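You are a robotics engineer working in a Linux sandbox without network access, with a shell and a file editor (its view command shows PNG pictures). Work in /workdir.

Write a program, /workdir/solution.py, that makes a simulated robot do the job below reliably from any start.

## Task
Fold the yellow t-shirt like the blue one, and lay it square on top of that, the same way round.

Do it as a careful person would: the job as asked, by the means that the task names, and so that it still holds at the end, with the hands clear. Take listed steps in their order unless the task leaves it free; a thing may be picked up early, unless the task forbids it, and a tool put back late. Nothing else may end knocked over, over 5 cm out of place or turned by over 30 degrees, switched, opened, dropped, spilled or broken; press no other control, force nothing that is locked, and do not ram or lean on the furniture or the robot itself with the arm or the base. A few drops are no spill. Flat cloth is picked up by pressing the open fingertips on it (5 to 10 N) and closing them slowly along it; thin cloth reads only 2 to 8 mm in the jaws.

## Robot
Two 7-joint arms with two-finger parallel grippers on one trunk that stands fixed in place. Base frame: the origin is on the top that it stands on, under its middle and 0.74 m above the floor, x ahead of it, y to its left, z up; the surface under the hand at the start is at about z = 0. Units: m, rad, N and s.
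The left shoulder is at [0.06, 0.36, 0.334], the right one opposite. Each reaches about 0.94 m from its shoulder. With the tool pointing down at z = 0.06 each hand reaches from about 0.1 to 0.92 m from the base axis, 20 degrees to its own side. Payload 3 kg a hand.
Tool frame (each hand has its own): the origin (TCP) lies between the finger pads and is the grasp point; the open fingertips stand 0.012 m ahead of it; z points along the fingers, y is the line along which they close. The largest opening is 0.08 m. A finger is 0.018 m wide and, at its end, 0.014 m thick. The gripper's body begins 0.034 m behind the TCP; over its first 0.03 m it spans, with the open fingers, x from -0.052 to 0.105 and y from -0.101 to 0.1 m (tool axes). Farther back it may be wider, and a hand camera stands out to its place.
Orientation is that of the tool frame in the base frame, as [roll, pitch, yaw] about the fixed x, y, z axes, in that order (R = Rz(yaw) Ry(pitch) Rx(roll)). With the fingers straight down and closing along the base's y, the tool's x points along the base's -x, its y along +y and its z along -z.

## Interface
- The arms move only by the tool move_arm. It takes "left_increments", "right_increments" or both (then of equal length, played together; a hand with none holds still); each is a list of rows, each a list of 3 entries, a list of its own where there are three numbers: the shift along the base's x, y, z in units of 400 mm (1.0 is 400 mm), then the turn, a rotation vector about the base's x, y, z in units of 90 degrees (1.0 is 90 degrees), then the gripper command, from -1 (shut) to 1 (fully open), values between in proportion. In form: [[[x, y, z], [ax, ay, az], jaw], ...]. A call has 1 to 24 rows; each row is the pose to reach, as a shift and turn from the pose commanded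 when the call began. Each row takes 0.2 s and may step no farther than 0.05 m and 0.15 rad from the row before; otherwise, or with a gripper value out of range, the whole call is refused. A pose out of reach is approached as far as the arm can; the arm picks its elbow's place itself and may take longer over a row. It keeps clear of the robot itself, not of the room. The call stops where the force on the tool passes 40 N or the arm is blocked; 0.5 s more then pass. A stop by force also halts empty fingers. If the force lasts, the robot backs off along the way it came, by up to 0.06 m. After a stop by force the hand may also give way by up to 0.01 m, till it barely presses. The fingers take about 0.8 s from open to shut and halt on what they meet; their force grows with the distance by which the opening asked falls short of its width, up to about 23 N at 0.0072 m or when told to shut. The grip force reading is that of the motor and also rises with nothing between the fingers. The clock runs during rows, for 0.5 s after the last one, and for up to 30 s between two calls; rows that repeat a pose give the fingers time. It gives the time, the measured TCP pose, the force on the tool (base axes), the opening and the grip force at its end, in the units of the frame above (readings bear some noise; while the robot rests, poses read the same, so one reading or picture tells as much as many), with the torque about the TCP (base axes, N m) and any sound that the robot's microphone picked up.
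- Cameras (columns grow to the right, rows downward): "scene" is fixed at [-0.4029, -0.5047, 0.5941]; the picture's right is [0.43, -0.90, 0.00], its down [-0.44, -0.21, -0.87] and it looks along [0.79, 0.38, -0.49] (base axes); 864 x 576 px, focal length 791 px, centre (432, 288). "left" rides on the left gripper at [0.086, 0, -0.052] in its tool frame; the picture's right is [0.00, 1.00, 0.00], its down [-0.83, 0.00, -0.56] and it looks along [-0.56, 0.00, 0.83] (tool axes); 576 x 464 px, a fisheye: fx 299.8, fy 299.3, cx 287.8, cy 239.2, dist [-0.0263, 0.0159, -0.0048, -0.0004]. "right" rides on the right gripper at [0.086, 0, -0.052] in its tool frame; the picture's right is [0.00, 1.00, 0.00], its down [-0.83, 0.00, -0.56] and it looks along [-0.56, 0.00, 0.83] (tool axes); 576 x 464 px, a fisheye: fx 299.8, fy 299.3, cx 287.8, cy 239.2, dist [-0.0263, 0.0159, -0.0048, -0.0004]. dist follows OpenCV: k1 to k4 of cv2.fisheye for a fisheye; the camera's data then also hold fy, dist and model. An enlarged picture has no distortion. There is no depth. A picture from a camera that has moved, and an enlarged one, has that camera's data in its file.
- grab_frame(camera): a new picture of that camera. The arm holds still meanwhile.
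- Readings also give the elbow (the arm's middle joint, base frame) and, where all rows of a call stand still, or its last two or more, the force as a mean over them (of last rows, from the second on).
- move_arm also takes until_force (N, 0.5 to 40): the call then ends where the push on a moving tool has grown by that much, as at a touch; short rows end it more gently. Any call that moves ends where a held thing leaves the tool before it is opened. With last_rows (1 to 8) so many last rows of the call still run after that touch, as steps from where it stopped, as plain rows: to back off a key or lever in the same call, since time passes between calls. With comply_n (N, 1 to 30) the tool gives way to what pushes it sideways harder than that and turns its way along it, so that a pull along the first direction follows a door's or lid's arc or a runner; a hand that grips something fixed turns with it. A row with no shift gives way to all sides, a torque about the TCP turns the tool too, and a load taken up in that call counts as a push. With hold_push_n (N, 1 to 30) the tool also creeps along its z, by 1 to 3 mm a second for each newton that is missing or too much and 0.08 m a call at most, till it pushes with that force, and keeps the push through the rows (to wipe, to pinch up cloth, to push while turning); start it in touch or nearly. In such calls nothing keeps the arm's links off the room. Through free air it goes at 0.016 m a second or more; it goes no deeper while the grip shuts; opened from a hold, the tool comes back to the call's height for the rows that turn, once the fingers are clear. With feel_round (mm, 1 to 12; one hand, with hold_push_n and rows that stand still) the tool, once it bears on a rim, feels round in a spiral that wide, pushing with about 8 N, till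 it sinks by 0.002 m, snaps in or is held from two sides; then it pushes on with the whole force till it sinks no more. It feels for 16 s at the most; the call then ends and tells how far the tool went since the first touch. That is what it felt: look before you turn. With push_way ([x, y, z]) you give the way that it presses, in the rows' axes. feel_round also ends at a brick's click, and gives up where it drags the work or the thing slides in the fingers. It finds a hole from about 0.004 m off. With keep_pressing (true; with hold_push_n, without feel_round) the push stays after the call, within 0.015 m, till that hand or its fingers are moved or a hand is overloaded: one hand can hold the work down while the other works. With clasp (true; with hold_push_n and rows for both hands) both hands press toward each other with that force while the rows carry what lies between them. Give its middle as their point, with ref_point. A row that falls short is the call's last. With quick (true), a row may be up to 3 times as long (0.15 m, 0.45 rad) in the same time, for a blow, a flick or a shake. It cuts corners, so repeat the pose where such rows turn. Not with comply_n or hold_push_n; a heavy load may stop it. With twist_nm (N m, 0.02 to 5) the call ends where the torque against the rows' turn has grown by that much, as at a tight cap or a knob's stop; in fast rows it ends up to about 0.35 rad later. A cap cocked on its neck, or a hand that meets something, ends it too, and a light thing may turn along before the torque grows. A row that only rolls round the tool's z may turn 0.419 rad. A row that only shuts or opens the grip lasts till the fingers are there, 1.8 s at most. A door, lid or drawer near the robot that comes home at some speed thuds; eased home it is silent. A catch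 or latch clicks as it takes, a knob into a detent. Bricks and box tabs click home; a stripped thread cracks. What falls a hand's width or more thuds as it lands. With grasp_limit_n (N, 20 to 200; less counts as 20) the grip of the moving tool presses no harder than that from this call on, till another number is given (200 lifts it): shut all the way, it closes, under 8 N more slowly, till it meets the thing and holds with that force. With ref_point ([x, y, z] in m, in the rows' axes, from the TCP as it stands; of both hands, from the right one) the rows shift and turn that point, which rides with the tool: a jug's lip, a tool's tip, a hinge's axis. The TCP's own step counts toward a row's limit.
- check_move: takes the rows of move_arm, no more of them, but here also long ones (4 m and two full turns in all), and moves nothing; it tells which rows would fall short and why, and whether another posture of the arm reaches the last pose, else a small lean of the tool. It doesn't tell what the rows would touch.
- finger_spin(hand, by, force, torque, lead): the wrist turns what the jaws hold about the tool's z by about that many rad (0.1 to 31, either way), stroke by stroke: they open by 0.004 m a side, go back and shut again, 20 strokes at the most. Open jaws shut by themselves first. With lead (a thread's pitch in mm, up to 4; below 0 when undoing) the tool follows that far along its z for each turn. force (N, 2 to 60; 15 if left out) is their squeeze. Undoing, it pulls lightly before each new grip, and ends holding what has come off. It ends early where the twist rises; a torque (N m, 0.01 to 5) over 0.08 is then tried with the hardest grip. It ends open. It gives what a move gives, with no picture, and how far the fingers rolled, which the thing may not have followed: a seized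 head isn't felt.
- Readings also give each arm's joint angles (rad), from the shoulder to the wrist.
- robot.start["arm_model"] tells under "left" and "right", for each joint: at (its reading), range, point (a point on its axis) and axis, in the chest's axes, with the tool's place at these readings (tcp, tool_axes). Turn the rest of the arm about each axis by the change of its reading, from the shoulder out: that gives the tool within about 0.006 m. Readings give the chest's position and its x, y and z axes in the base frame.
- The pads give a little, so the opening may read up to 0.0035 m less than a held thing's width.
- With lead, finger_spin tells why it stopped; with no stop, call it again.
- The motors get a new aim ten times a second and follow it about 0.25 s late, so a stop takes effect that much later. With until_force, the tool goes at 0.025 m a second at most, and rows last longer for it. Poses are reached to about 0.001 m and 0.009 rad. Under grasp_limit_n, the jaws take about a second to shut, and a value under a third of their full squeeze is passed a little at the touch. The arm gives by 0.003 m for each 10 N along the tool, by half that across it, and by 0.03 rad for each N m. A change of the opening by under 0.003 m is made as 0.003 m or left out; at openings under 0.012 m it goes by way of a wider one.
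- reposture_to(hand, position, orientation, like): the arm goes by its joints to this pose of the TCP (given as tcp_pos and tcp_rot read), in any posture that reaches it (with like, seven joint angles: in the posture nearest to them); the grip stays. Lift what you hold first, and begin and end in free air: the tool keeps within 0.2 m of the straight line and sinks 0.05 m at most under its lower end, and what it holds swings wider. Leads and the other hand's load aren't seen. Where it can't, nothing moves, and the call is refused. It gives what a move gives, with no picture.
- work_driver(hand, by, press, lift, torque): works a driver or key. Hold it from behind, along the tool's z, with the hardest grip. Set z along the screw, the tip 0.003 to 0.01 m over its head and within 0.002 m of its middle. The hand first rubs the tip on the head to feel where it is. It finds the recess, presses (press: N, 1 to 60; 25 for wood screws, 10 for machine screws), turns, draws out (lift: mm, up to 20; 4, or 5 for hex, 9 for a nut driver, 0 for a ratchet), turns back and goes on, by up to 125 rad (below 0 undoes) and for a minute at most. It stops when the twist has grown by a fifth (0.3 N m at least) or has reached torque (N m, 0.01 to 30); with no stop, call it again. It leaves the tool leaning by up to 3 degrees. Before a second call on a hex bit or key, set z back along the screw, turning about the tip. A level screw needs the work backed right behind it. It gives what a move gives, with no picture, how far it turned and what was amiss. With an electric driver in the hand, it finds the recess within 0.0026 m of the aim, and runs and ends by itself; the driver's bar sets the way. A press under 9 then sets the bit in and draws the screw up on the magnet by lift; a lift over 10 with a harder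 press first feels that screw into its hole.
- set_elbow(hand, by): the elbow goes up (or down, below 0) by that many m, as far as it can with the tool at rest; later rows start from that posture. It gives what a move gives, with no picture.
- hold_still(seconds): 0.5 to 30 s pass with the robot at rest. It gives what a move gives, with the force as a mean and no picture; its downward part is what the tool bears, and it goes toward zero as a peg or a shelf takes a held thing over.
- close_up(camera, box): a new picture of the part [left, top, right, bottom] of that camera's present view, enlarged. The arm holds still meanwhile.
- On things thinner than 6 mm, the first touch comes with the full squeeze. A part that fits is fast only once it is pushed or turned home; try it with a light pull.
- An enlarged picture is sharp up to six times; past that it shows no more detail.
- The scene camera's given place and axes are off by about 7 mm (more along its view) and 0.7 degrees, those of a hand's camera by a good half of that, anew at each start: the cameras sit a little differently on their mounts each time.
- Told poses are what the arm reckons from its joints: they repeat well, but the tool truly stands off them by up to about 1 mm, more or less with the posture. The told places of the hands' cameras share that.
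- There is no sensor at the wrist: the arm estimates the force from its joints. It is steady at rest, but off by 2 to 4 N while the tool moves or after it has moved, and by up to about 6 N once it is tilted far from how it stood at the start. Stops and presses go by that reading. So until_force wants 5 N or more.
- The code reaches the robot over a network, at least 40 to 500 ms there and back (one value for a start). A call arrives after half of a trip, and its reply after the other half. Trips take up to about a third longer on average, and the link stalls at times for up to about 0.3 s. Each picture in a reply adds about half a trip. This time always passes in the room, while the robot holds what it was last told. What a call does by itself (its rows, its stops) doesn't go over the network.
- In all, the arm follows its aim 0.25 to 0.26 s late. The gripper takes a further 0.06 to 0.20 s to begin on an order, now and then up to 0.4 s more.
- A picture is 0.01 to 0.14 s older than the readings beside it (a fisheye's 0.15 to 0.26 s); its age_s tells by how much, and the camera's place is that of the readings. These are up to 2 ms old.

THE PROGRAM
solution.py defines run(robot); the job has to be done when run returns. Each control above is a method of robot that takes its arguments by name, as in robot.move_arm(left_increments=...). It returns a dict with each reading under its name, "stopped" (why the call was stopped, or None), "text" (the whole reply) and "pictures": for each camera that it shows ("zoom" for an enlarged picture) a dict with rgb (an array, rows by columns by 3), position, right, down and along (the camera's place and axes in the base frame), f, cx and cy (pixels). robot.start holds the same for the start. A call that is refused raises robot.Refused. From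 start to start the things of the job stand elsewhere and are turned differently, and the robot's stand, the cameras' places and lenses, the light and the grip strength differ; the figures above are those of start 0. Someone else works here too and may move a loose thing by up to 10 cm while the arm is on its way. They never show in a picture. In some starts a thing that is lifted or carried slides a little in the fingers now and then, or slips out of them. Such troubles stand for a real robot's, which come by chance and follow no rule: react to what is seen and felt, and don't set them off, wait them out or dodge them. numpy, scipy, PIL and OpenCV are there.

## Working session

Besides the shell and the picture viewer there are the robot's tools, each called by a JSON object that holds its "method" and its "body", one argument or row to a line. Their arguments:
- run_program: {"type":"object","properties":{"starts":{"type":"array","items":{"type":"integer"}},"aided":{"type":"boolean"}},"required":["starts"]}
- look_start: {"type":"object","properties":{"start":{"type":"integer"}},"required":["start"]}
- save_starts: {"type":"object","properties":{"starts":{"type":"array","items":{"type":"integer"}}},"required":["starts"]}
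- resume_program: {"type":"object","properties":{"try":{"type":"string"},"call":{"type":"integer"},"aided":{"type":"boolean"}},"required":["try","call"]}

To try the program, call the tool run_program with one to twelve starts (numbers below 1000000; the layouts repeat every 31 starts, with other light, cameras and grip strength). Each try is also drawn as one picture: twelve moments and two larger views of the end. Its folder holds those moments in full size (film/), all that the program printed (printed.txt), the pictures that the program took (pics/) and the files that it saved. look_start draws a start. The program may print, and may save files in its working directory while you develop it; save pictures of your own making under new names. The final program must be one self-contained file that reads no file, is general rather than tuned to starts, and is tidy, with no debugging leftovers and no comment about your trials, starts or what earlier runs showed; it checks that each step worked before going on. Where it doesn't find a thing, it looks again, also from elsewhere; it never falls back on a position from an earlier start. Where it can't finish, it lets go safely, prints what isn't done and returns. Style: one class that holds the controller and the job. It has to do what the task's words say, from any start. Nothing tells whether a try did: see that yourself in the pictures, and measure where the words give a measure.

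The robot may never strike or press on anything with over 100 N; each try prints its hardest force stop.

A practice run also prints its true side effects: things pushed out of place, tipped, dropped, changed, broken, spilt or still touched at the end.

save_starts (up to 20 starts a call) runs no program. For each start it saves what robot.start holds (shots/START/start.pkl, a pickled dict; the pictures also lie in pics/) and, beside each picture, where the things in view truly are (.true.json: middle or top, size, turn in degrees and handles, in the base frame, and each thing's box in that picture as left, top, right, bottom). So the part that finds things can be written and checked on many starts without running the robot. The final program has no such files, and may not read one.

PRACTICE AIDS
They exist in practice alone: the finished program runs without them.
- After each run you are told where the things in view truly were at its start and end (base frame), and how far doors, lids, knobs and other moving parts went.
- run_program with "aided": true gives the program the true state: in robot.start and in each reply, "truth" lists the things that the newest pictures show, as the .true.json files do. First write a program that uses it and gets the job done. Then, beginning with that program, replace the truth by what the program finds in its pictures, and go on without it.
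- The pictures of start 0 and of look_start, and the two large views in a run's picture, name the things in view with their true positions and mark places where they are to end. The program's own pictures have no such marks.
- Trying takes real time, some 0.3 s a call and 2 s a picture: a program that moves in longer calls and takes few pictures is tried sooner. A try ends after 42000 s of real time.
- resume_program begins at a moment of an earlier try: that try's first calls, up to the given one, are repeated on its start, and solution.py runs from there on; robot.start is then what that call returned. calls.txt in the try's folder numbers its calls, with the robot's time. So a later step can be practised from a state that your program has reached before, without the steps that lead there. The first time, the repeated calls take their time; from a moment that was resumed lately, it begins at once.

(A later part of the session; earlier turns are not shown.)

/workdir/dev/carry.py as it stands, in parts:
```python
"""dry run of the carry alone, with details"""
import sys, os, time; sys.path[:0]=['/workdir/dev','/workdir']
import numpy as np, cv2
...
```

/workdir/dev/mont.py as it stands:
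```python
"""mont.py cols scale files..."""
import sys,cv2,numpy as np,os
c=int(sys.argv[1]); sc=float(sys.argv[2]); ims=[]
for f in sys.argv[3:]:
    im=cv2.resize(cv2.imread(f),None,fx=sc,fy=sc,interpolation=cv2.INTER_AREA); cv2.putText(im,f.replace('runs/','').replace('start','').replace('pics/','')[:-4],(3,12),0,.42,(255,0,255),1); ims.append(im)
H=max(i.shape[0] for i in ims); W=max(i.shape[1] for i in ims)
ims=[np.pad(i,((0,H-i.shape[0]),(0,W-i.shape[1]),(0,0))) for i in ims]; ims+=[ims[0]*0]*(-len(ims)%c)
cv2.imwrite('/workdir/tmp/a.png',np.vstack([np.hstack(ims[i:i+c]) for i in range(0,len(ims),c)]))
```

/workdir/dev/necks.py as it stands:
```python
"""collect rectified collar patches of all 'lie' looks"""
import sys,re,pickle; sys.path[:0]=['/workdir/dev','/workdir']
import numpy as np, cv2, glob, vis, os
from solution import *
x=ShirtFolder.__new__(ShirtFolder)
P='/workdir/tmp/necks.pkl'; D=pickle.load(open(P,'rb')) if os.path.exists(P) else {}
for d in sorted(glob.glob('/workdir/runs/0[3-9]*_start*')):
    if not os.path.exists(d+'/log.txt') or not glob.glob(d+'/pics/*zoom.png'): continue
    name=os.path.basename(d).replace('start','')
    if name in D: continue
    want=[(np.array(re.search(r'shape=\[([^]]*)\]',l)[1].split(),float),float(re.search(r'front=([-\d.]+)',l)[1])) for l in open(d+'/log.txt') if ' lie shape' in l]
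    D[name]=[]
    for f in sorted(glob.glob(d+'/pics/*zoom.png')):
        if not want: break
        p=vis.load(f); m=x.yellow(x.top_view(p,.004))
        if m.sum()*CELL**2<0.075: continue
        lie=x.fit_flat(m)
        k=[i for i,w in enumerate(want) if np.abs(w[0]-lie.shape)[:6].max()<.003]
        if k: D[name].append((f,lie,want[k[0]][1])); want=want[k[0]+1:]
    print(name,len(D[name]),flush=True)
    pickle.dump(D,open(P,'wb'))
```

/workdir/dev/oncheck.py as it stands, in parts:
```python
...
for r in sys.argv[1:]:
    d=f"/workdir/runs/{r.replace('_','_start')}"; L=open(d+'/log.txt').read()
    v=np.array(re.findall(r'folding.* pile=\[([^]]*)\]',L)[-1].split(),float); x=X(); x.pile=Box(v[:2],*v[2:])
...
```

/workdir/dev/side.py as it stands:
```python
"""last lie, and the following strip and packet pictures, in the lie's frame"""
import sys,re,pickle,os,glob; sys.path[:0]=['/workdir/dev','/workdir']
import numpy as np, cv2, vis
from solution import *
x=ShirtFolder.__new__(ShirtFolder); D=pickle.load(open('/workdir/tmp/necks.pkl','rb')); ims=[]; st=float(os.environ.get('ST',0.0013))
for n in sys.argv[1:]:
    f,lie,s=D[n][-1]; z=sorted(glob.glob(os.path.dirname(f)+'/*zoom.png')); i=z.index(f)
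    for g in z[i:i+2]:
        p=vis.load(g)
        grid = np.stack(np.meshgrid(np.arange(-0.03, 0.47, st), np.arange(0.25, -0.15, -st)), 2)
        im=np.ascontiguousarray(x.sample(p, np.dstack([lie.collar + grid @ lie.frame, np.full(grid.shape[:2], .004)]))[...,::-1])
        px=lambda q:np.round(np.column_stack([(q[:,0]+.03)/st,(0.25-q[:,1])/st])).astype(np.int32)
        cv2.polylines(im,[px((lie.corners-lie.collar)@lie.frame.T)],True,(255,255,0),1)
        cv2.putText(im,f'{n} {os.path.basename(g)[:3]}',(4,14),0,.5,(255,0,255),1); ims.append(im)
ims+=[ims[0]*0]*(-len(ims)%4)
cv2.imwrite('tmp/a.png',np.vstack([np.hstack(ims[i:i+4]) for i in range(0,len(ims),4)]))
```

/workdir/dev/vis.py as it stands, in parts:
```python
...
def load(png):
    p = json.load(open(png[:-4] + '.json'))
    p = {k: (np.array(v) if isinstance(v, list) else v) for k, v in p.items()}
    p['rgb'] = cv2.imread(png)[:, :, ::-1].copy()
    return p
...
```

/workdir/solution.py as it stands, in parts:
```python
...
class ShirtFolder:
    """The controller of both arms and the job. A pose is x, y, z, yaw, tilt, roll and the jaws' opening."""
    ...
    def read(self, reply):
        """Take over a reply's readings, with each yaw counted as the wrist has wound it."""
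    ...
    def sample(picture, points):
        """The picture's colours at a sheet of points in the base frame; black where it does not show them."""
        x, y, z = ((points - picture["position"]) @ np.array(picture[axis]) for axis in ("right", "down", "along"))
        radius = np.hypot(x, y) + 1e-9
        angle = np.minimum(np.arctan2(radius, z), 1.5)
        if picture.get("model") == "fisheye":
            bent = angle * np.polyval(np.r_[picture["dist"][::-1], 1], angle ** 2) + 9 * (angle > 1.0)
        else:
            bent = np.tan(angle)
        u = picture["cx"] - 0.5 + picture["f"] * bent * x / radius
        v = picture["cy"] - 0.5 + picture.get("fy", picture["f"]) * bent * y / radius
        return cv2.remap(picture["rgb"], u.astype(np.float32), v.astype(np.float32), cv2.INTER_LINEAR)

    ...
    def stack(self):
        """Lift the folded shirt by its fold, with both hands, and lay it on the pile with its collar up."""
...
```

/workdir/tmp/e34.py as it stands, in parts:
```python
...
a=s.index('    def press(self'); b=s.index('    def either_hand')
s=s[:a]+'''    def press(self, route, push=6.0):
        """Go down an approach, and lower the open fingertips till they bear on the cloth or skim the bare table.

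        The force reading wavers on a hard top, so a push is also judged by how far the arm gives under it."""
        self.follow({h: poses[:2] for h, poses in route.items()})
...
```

View /workdir/tmp/c.png

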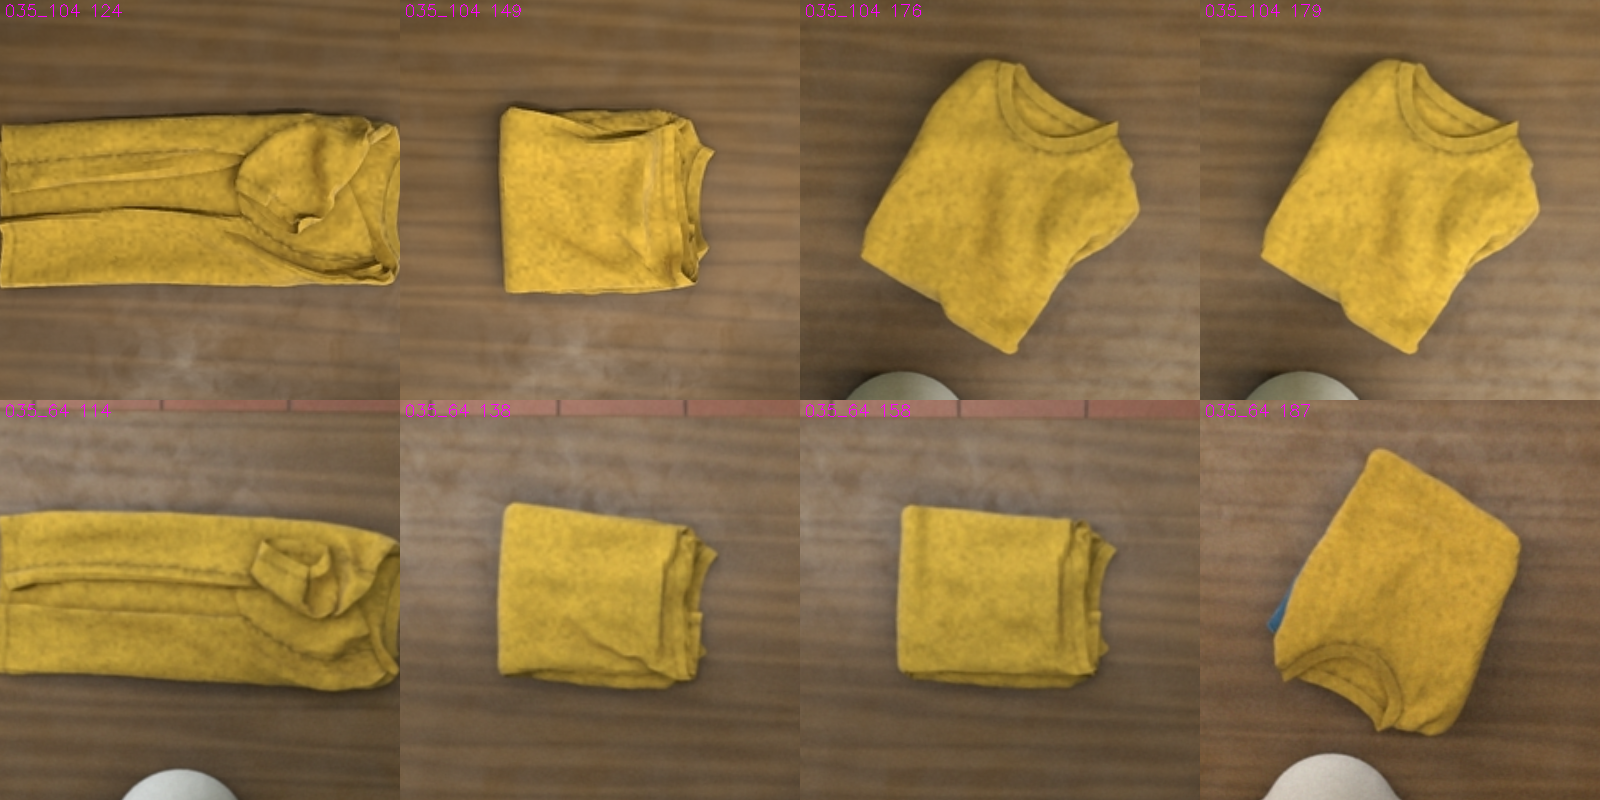

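```bash
cd /workdir && python dev/necks.py >/dev/null; ST=0.0012 python dev/side.py 035_104 035_64 032_31 032_42 032_43 032_45 032_50 033_47; cp tmp/a.png tmp/b.png; grep -h " lie " runs/032_start{31,42,43,45,50}/log.txt | cut -c1-120
```

```text
 152.8  1139 lie shape=[0.089 0.137 0.147 0.114 0.401 0.429 0.048 0.941] error=0.004 front=1.0
 191.3  1307 lie shape=[ 0.088  0.069  0.156  0.179  0.426  0.426 -0.066  0.905] error=0.002 front=0.209
 204.7  1331 lie shape=[0.092 0.159 0.142 0.129 0.414 0.42  0.071 0.96 ] error=0.003 front=0.259
 244.6  1581 lie shape=[ 0.091  0.088  0.16   0.154  0.426  0.428 -0.184  0.81 ] error=0.004 front=0.816
 285.5  1757 lie shape=[ 0.093  0.091  0.158  0.156  0.426  0.429 -0.093  0.775] error=0.003 front=0.256
 515.1  2717 state TROUBLE square_up the shirt does not lie square on the pile l:[ 0.38   0.34   0.52  -0.002  0.347  0.
 134.4   973 lie shape=[0.085 0.13  0.148 0.111 0.391 0.35  0.055 0.953] error=0.009 front=0.232
 170.0  1153 lie shape=[0.089 0.058 0.161 0.158 0.359 0.403 0.034 0.903] error=0.007 front=0.57
 209.0  1332 lie shape=[ 0.097  0.098  0.157  0.149  0.425  0.428 -0.048  0.684] error=0.003 front=0.199
 375.2  2093 state TROUBLE check the shirt does not lie square on the pile l:[0.38  0.34  0.521 0.04  0.358 0.004] F[1.0
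 142.1  1031 lie shape=[ 0.024  0.088  0.151 -0.011  0.434  0.344  0.208  1.062] error=0.028 front=0.227
 142.1  1031 state TROUBLE fold_side the shirt does not come to lie flat l:[ 0.42   0.323  0.519 -0.006  0.347 -0.008] F
 279.4  1799 lie shape=[0.094 0.143 0.154 0.112 0.396 0.434 0.011 0.82 ] error=0.004 front=0.232
 229.0  1768 lie shape=[0.08  0.111 0.15  0.085 0.382 0.404 0.084 0.911] error=0.007 front=0.237
 277.0  1974 lie shape=[ 0.098  0.06   0.163  0.146  0.426  0.434 -0.049  0.933] error=0.003 front=0.62
 319.5  2211 lie shape=[0.096 0.107 0.154 0.138 0.423 0.443 0.027 0.811] error=0.003 front=0.176
```

View /workdir/tmp/b.png

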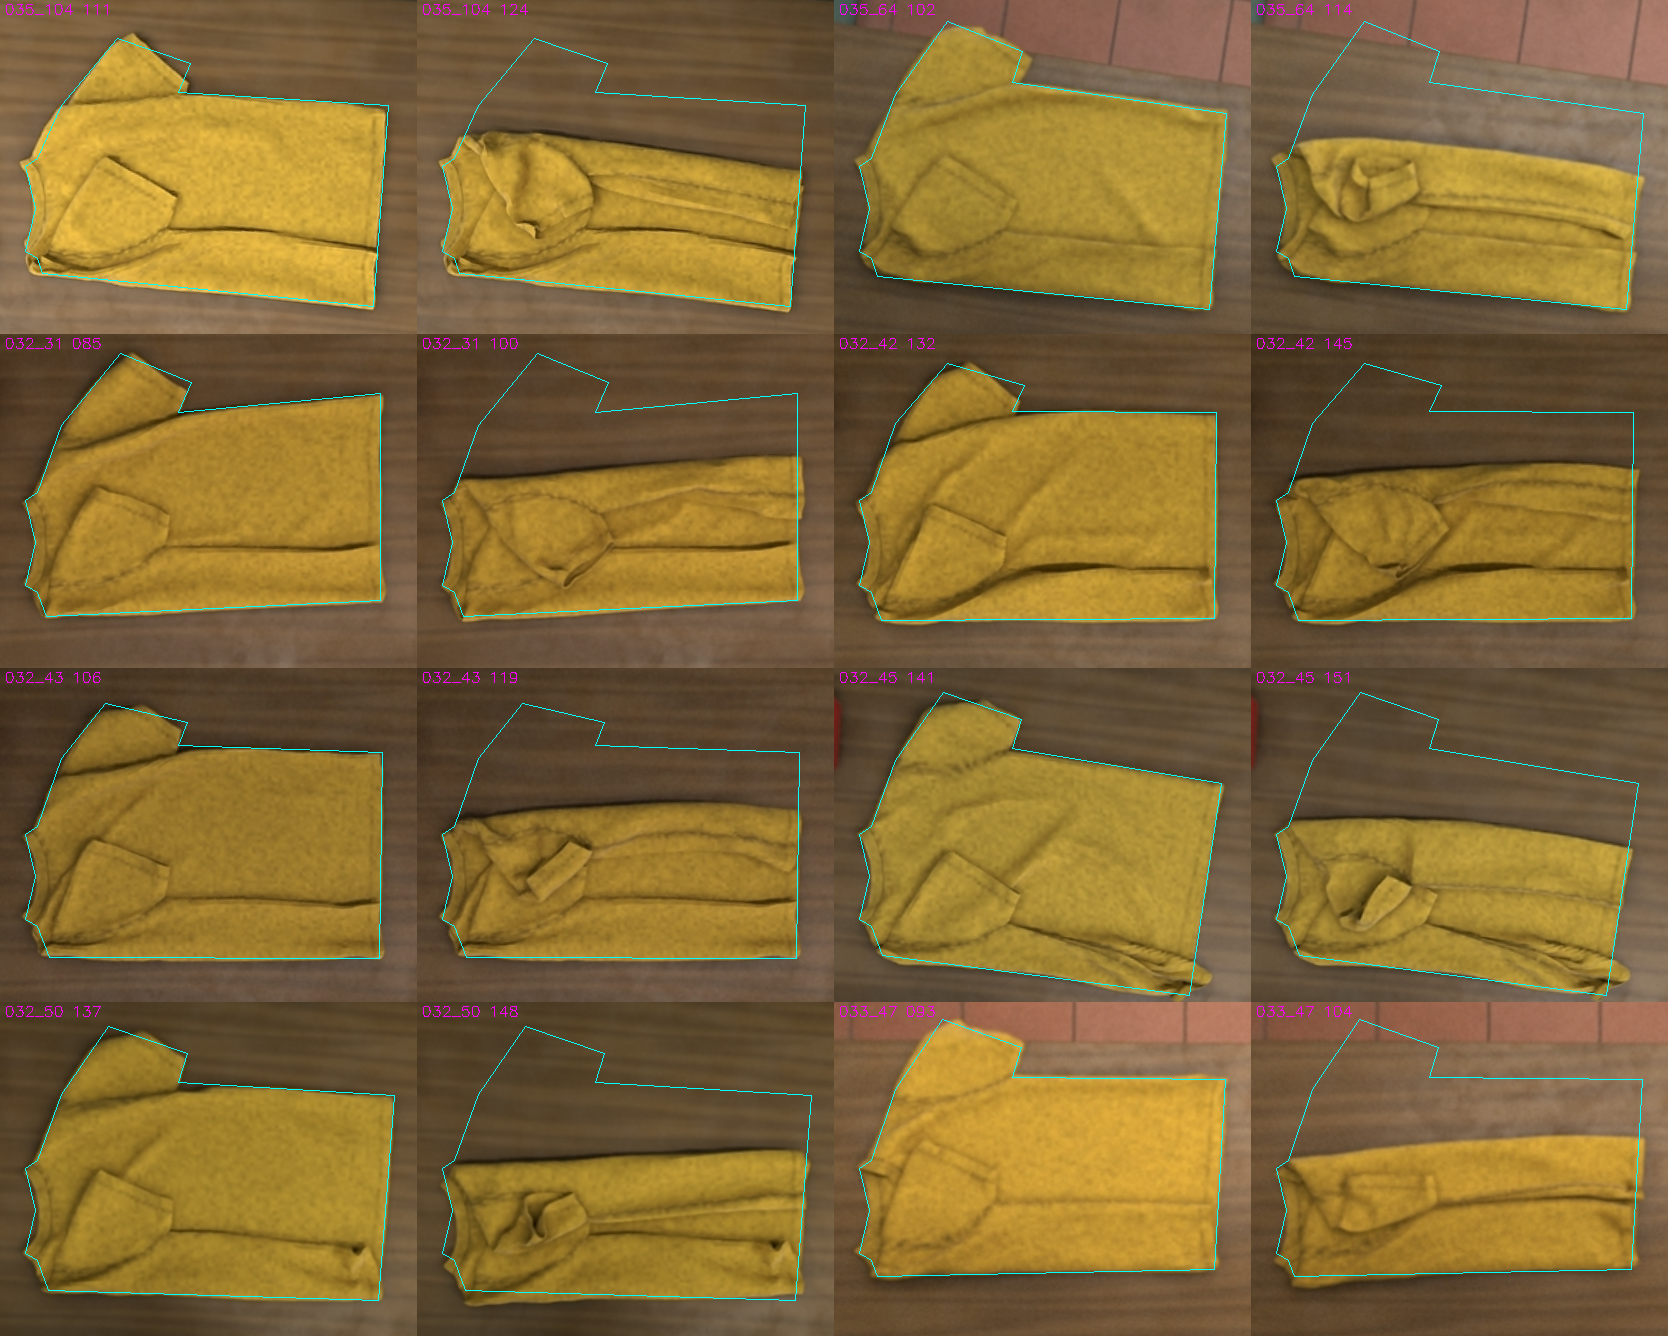

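```bash
cd /workdir && python dev/mont.py 5 0.8 $(for r in 035_start76 035_start75 035_start68 034_start44 032_start45; do ls runs/$r/v*slanting.png; ls runs/$r/v*lie.png | head -1; done) runs/034_start91/v*slanting.png runs/034_start86/v*slanting.png runs/032_start50/v*slanting.png; grep -h slanting runs/{035_start76,035_start75,035_start68,034_start44,032_start45,034_start91,034_start86,032_start50}/log.txt
```

```text
 137.8  1389 slanting shape=[ 0.403  0.222  0.059 -0.102  0.1    1.119 -0.227  0.289] error=0.013 neck=1 wanted=1
 255.6  2566 slanting shape=[ 0.405  0.154  0.037 -0.181 -0.04   1.138  0.047  0.281] error=0.006 neck=1 wanted=1
 107.6  1245 slanting shape=[ 0.439  0.147  0.086 -0.219 -0.088  1.107 -0.095  0.276] error=0.006 neck=-1 wanted=1
 207.9  2020 slanting shape=[ 0.375  0.191  0.1   -0.241 -0.129  1.112 -0.074  0.311] error=0.011 neck=1 wanted=1
 304.3  2855 slanting shape=[ 0.341  0.165  0.081 -0.228  0.052  1.142 -0.2    0.281] error=0.006 neck=1 wanted=1
 134.7  1495 slanting shape=[ 0.419  0.164  0.065 -0.22  -0.073  1.072  0.02   0.281] error=0.005 neck=-1 wanted=1
 306.4  3198 slanting shape=[ 0.415  0.147  0.115 -0.259 -0.096  1.033 -0.085  0.307] error=0.014 neck=-1 wanted=1
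 375.1  3712 slanting shape=[ 0.377  0.155  0.075 -0.232 -0.069  1.054 -0.114  0.284] error=0.006 neck=1 wanted=1
 111.7   908 slanting shape=[ 0.441  0.141 -0.002 -0.148  0.11   1.134  0.214  0.294] error=0.008 neck=-1 wanted=1
 283.4  2278 slanting shape=[ 0.352  0.19   0.057 -0.229  0.114  1.084 -0.019  0.278] error=0.005 neck=1 wanted=1
 106.1   794 slanting shape=[ 0.409  0.152  0.055 -0.151  0.011  1.111  0.     0.278] error=0.009 neck=1 wanted=1
 239.4  1641 slanting shape=[ 0.416  0.152  0.047 -0.18   0.048  1.109  0.009  0.283] error=0.006 neck=1 wanted=1
 100.3   860 slanting shape=[ 0.457  0.177  0.024 -0.086 -0.255  1.092  0.008  0.304] error=0.014 neck=-1 wanted=-1
 190.9  1531 slanting shape=[ 0.384  0.212  0.048 -0.111 -0.151  1.064 -0.209  0.249] error=0.012 neck=-1 wanted=-1
 252.2  1955 slanting shape=[ 0.422  0.161  0.035 -0.119  0.176  1.004 -0.034  0.287] error=0.005 neck=-1 wanted=-1
  89.3   805 slanting shape=[ 0.406  0.134  0.093 -0.27  -0.327  1.106 -0.082  0.306] error=0.011 neck=1 wanted=-1
 169.6  1590 slanting shape=[ 0.403  0.141  0.096 -0.204 -0.236  1.048 -0.285  0.293] error=0.009 neck=-1 wanted=-1
 107.4  1037 slanting shape=[ 0.403  0.129  0.118 -0.271 -0.08   1.031 -0.204  0.3  ] error=0.013 neck=-1 wanted=1
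 181.3  1503 slanting shape=[ 0.414  0.144  0.072 -0.208 -0.235  1.117 -0.09   0.28 ] error=0.007 neck=1 wanted=1
```

View /workdir/tmp/a.png

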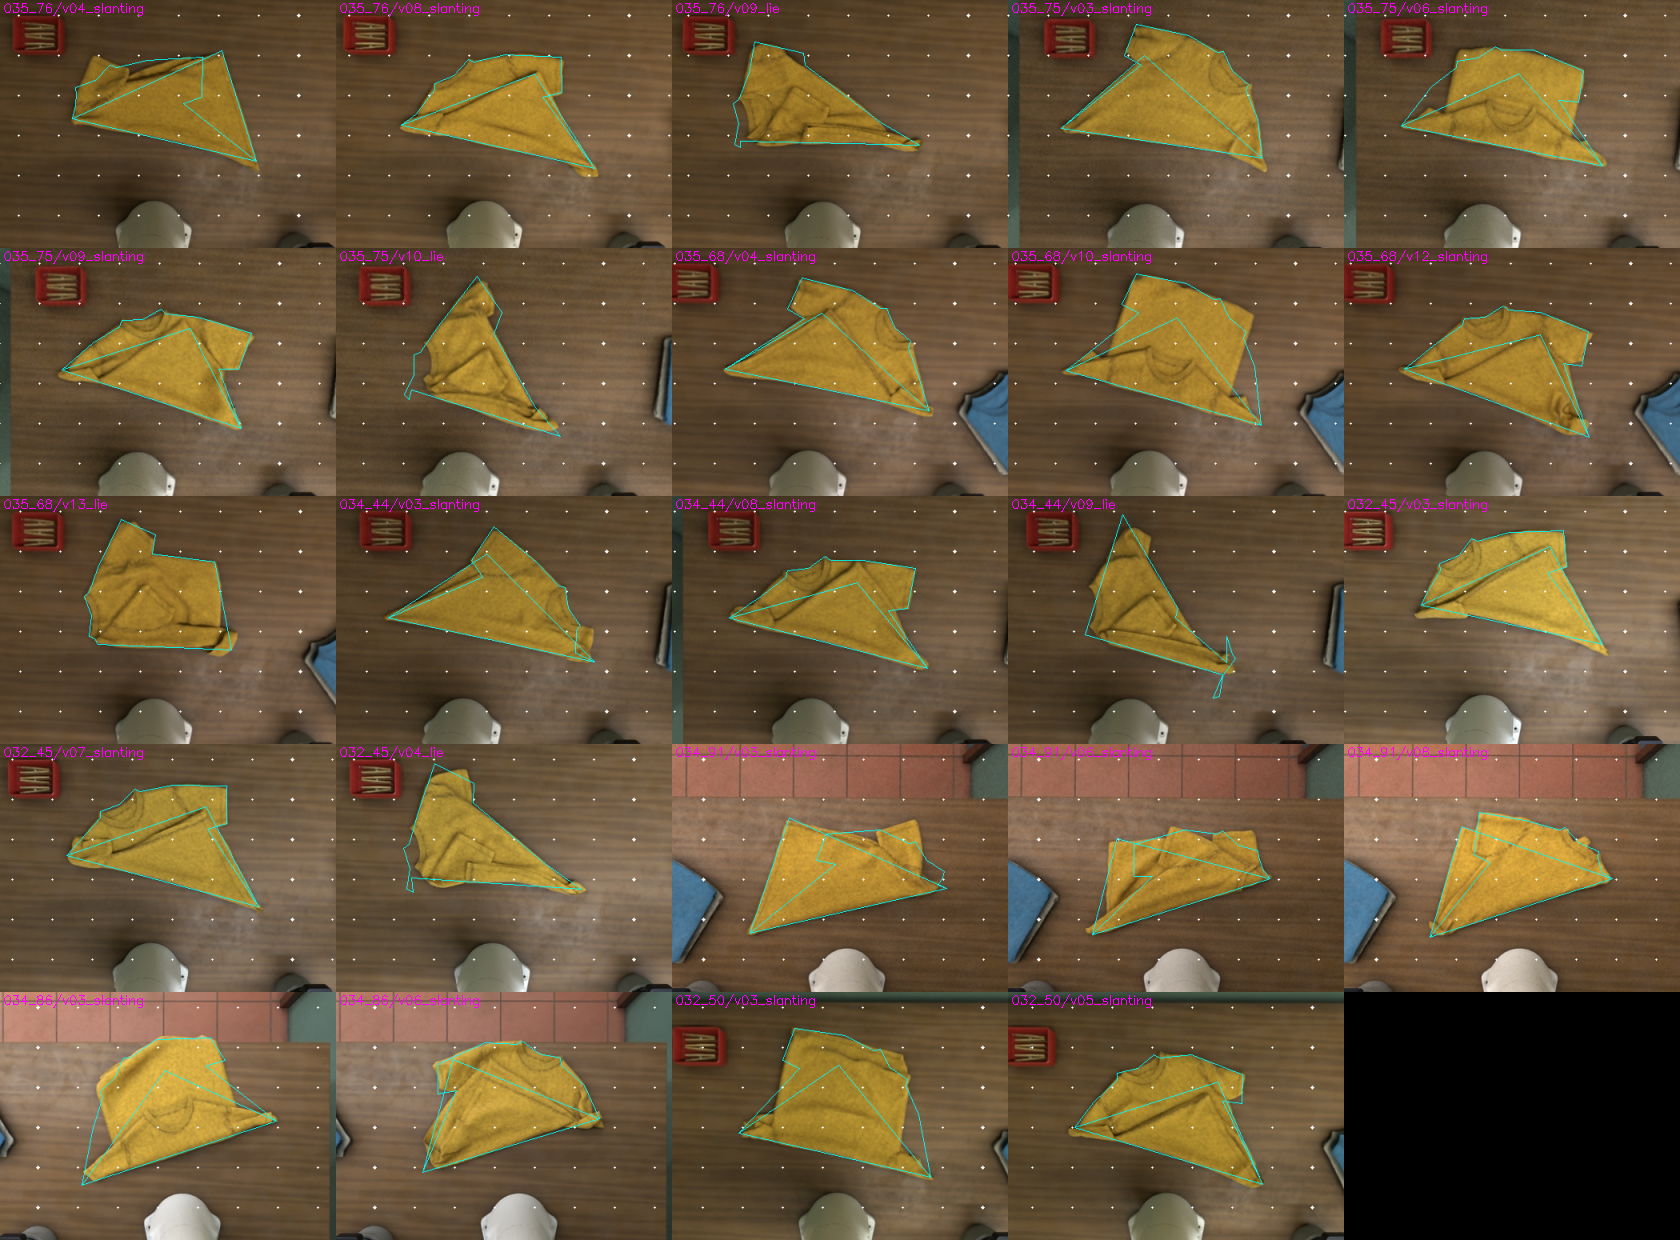

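```bash
cd /workdir && python - <<'EOF'
import re,glob
for d in sorted(glob.glob('/workdir/runs/03[2-9]_start*')):
    L=open(d+'/log.txt').read().splitlines(); tag=None; out=[]
    for l in L:
        w=l.split()
        if w[2] in('fold','half','carry'): tag=w[2]
        if w[2]=='pinched' and tag:
            m=re.findall(r'([lr]):\[([^]]*)\] F(\[[^]]*\]) w=([\d.]+)',l)
            out.append(tag+' '+' '.join(f"{h}:z{float(p.split()[2])*1000:.0f} t{float(p.split()[4]):.2f} w{float(w)*1000:.1f}" for h,p,F,w in m)); tag=None
    if out: print(d[-11:],' | '.join(out))
EOF
N=500 R=.13 python - <<'EOF'
import sys,pickle,os,glob; sys.path[:0]=['/workdir/dev','/workdir']
import numpy as np, cv2, vis
from solution import *
x=ShirtFolder.__new__(ShirtFolder); D=pickle.load(open('/workdir/tmp/necks.pkl','rb')); ims=[]; st=.0006
for n in '035_104 034_90 034_73 032_42'.split():
    f,lie,s=D[n][-1]; z=sorted(glob.glob(os.path.dirname(f)+'/*zoom.png')); i=z.index(f)
    for g in z[i:i+2]:
        grid = np.stack(np.meshgrid(np.arange(-0.02, 0.22, st), np.arange(0.24, -0.11, -st)), 2)
        im=np.ascontiguousarray(x.sample(vis.load(g), np.dstack([lie.collar + grid @ lie.frame, np.full(grid.shape[:2], .004)]))[...,::-1])
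        cv2.putText(im,f'{n} {os.path.basename(g)[:3]}',(4,14),0,.5,(255,0,255),1); ims.append(im)
cv2.imwrite('tmp/a.png',np.vstack([np.hstack(ims[i:i+4]) for i in range(0,len(ims),4)]))
EOF
```

```text
032_start31 fold l:z16 t0.23 w4.0 r:z15 t0.00 w3.0 | half l:z19 t-0.41 w4.0 r:z16 t0.00 w4.0 | carry l:z23 t-0.44 w9.0 r:z18 t0.00 w6.7
032_start42 fold l:z16 t0.27 w4.6 r:z15 t-0.00 w2.8 | half l:z20 t-0.35 w3.2 r:z17 t-0.03 w3.8 | carry l:z19 t-0.40 w7.7 r:z20 t-0.02 w7.0
032_start43 fold l:z16 t0.24 w3.3 r:z15 t-0.01 w2.6 | half l:z19 t-0.36 w3.3 r:z17 t-0.04 w4.3 | carry l:z21 t-0.40 w7.3 r:z19 t0.04 w6.9
032_start45 fold l:z17 t-0.15 w4.1 r:z15 t0.00 w2.0 | half l:z19 t0.62 w2.0 r:z18 t-0.08 w2.9 | carry l:z19 t-0.50 w6.4 r:z19 t0.01 w7.5
032_start50 fold l:z17 t0.32 w2.0 r:z15 t-0.00 w2.6 | half l:z20 t-0.46 w4.3 r:z19 t0.38 w3.6 | carry l:z20 t-0.37 w5.0 r:z19 t-0.12 w7.9
033_start40 fold l:z15 t-0.01 w2.7 r:z15 t-0.00 w4.5 | half l:z18 t-0.13 w2.9 r:z19 t0.59 w3.2 | carry l:z19 t0.70 w7.8 r:z20 t-0.17 w6.1
033_start47 fold l:z15 t-0.00 w3.5 r:z15 t0.01 w3.7 | half l:z18 t-0.19 w3.9 r:z20 t0.64 w3.4 | carry l:z21 t-0.52 w8.1 r:z19 t-0.02 w8.0
033_start55 fold l:z15 t-0.00 w2.3 r:z15 t0.00 w2.0 | half l:z18 t0.36 w3.0 r:z19 t-0.49 w4.0 | carry l:z20 t-0.46 w8.6 r:z19 t0.06 w7.6
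034_start37 fold l:z17 t-0.23 w5.3 r:z15 t-0.01 w2.6 | half l:z19 t0.61 w3.6 r:z18 t-0.15 w3.6 | carry l:z19 t-0.18 w6.6 r:z21 t-0.30 w7.3
034_start73 fold l:z15 t0.02 w2.7 r:z17 t0.29 w3.4 | half l:z19 t0.46 w3.4 r:z19 t-0.39 w2.1 | carry l:z19 t-0.05 w7.0 r:z19 t-0.39 w2.9 | carry l:z19 t-0.16 w7.0 r:z19 t-0.30 w3.8
034_start90 fold l:z15 t-0.00 w2.8 r:z17 t0.26 w3.8 | half l:z19 t0.46 w2.4 r:z19 t-0.42 w2.4 | carry l:z18 t0.01 w7.3 r:z20 t0.45 w7.0
034_start91 fold l:z15 t-0.01 w3.3 r:z15 t0.01 w3.9 | half l:z18 t-0.15 w3.3 r:z19 t-0.35 w4.3 | carry l:z22 t-0.47 w7.3 r:z23 t0.04 w6.8
35_start104 fold l:z15 t0.00 w2.6 r:z15 t0.01 w3.3 | half l:z19 t0.47 w3.6 r:z19 t-0.46 w2.6 | carry l:z19 t-0.00 w7.3 r:z20 t-0.39 w6.6
035_start64 fold l:z15 t-0.00 w2.9 r:z14 t0.00 w1.9 | half l:z18 t-0.15 w3.5 r:z18 t0.64 w3.2 | carry l:z22 t-0.40 w7.2 r:z21 t0.62 w3.0 | carry l:z20 t-0.47 w6.8 r:z19 t-0.09 w5.0
```

View /workdir/tmp/a.png

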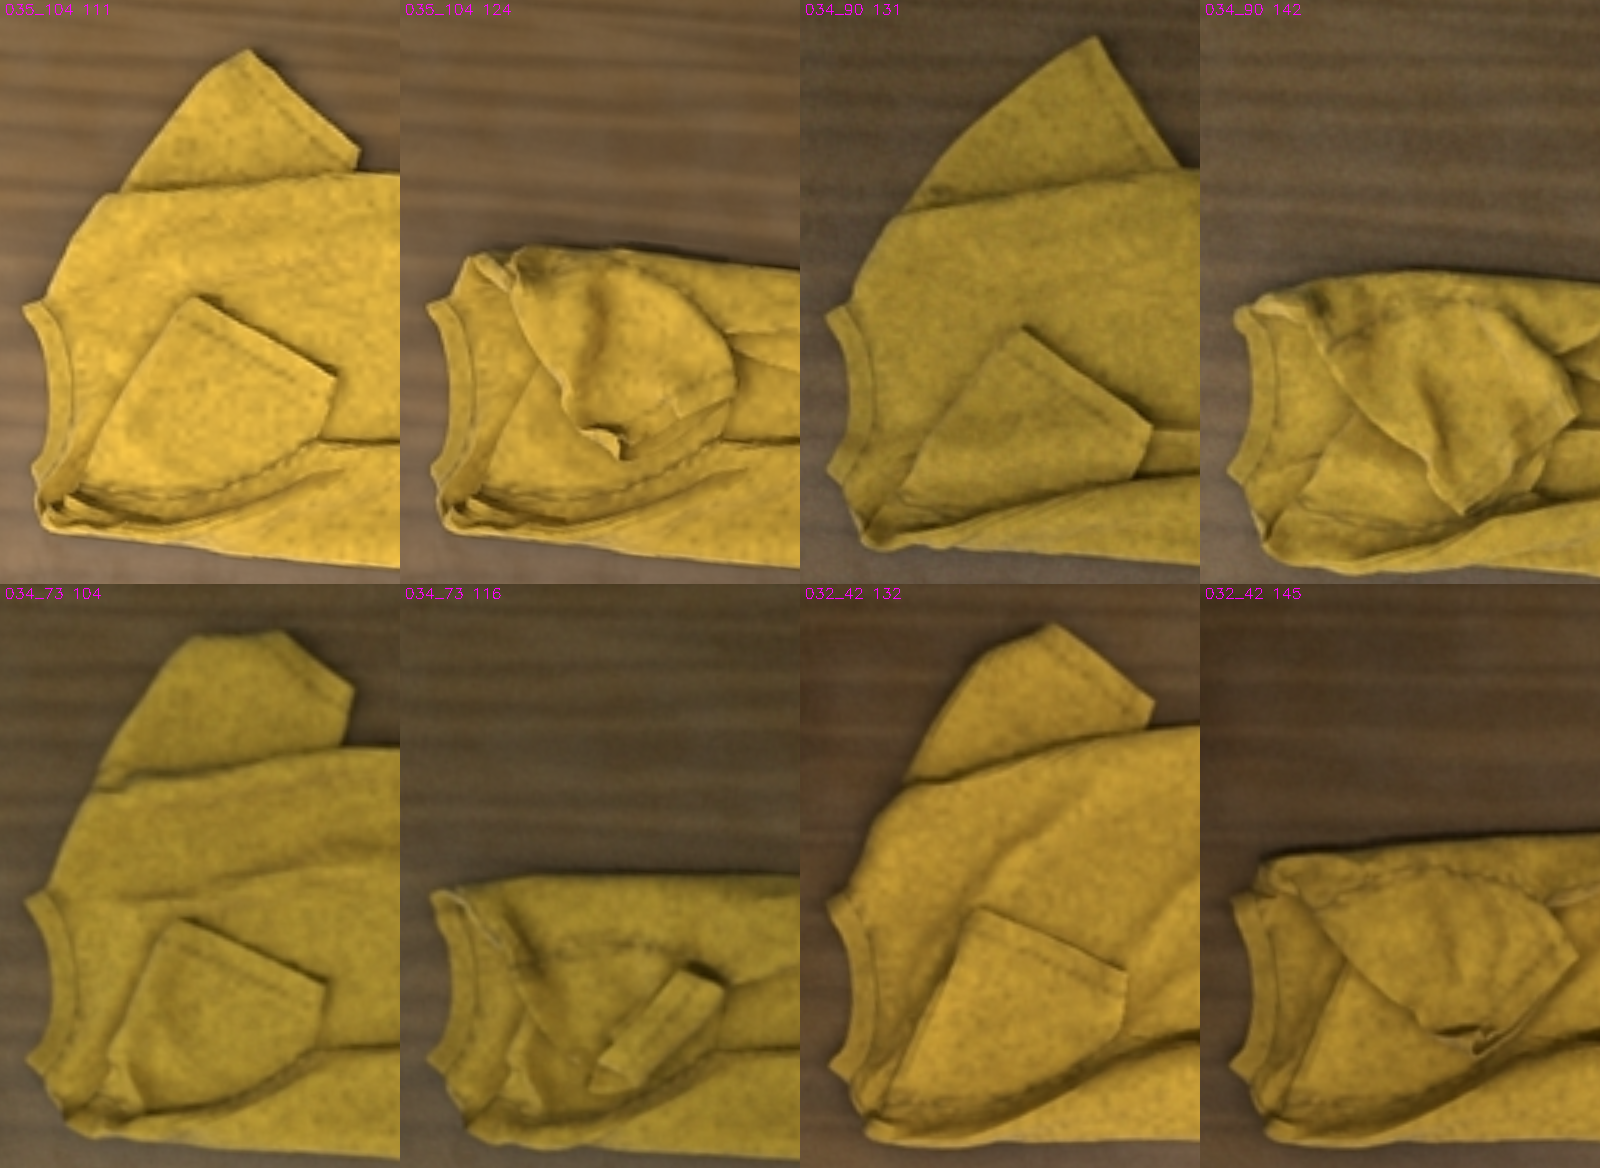

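```bash
cd /workdir && cat > dev/tips.py <<'EOF'
import sys,re,glob,os,json; sys.path[:0]=['/workdir/dev','/workdir']
import numpy as np, cv2, vis
from solution import *
x=ShirtFolder.__new__(ShirtFolder); ims=[]; R=.11; N=240
for r in sys.argv[1:]:
    d=f"/workdir/runs/{r.replace('_','_start')}"; ev=[]
    for l in open(d+'/log.txt'):
        if m:=re.search(r' length=([\d.]+)',l): ev.append([m[1],'',None])
        elif (m:=re.search(r' span=([\d.]+)',l)) and float(m[1])>.4: ev[-1][1]=m[1]
        elif ' pinched' in l and ev and ev[-1][2] is None:
            ps=[np.array(p.split(),float) for p in re.findall(r'[lr]:\[([^]]*)\]',l)]; ev[-1][2]=min(ps,key=lambda p:p[2])
    fs=[f for f in sorted(glob.glob(d+'/pics/*t.png')) if .23<json.load(open(f[:-3]+'json'))['position'][2]<.335 and abs(json.load(open(f[:-3]+'json'))['position'][1])<.25 and json.load(open(f[:-3]+'json'))['along'][2]<-.9 and not os.path.basename(f).startswith('000')]
    for f,(L,s,p) in zip(fs,ev):
        if p is None: continue
        g=np.stack(np.meshgrid(p[0]+np.linspace(R,-R,N),p[1]+np.linspace(R,-R,N),indexing='ij'),2)
        im=np.ascontiguousarray(x.sample(vis.load(f),np.dstack([g,np.full(g.shape[:2],0.004)]))[...,::-1]); cv2.circle(im,(N//2,N//2),3,(0,0,255),-1)
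        cv2.putText(im,f'{r} L{L} s{s}',(4,14),0,.5,(255,0,255),1); ims.append(im)
ims+=[ims[0]*0]*(-len(ims)%7)
cv2.imwrite('tmp/a.png',np.vstack([np.hstack(ims[i:i+7]) for i in range(0,len(ims),7)]))
EOF
python dev/tips.py 035_68 035_75 035_76 034_91 034_37
```

```text
(no output)
```

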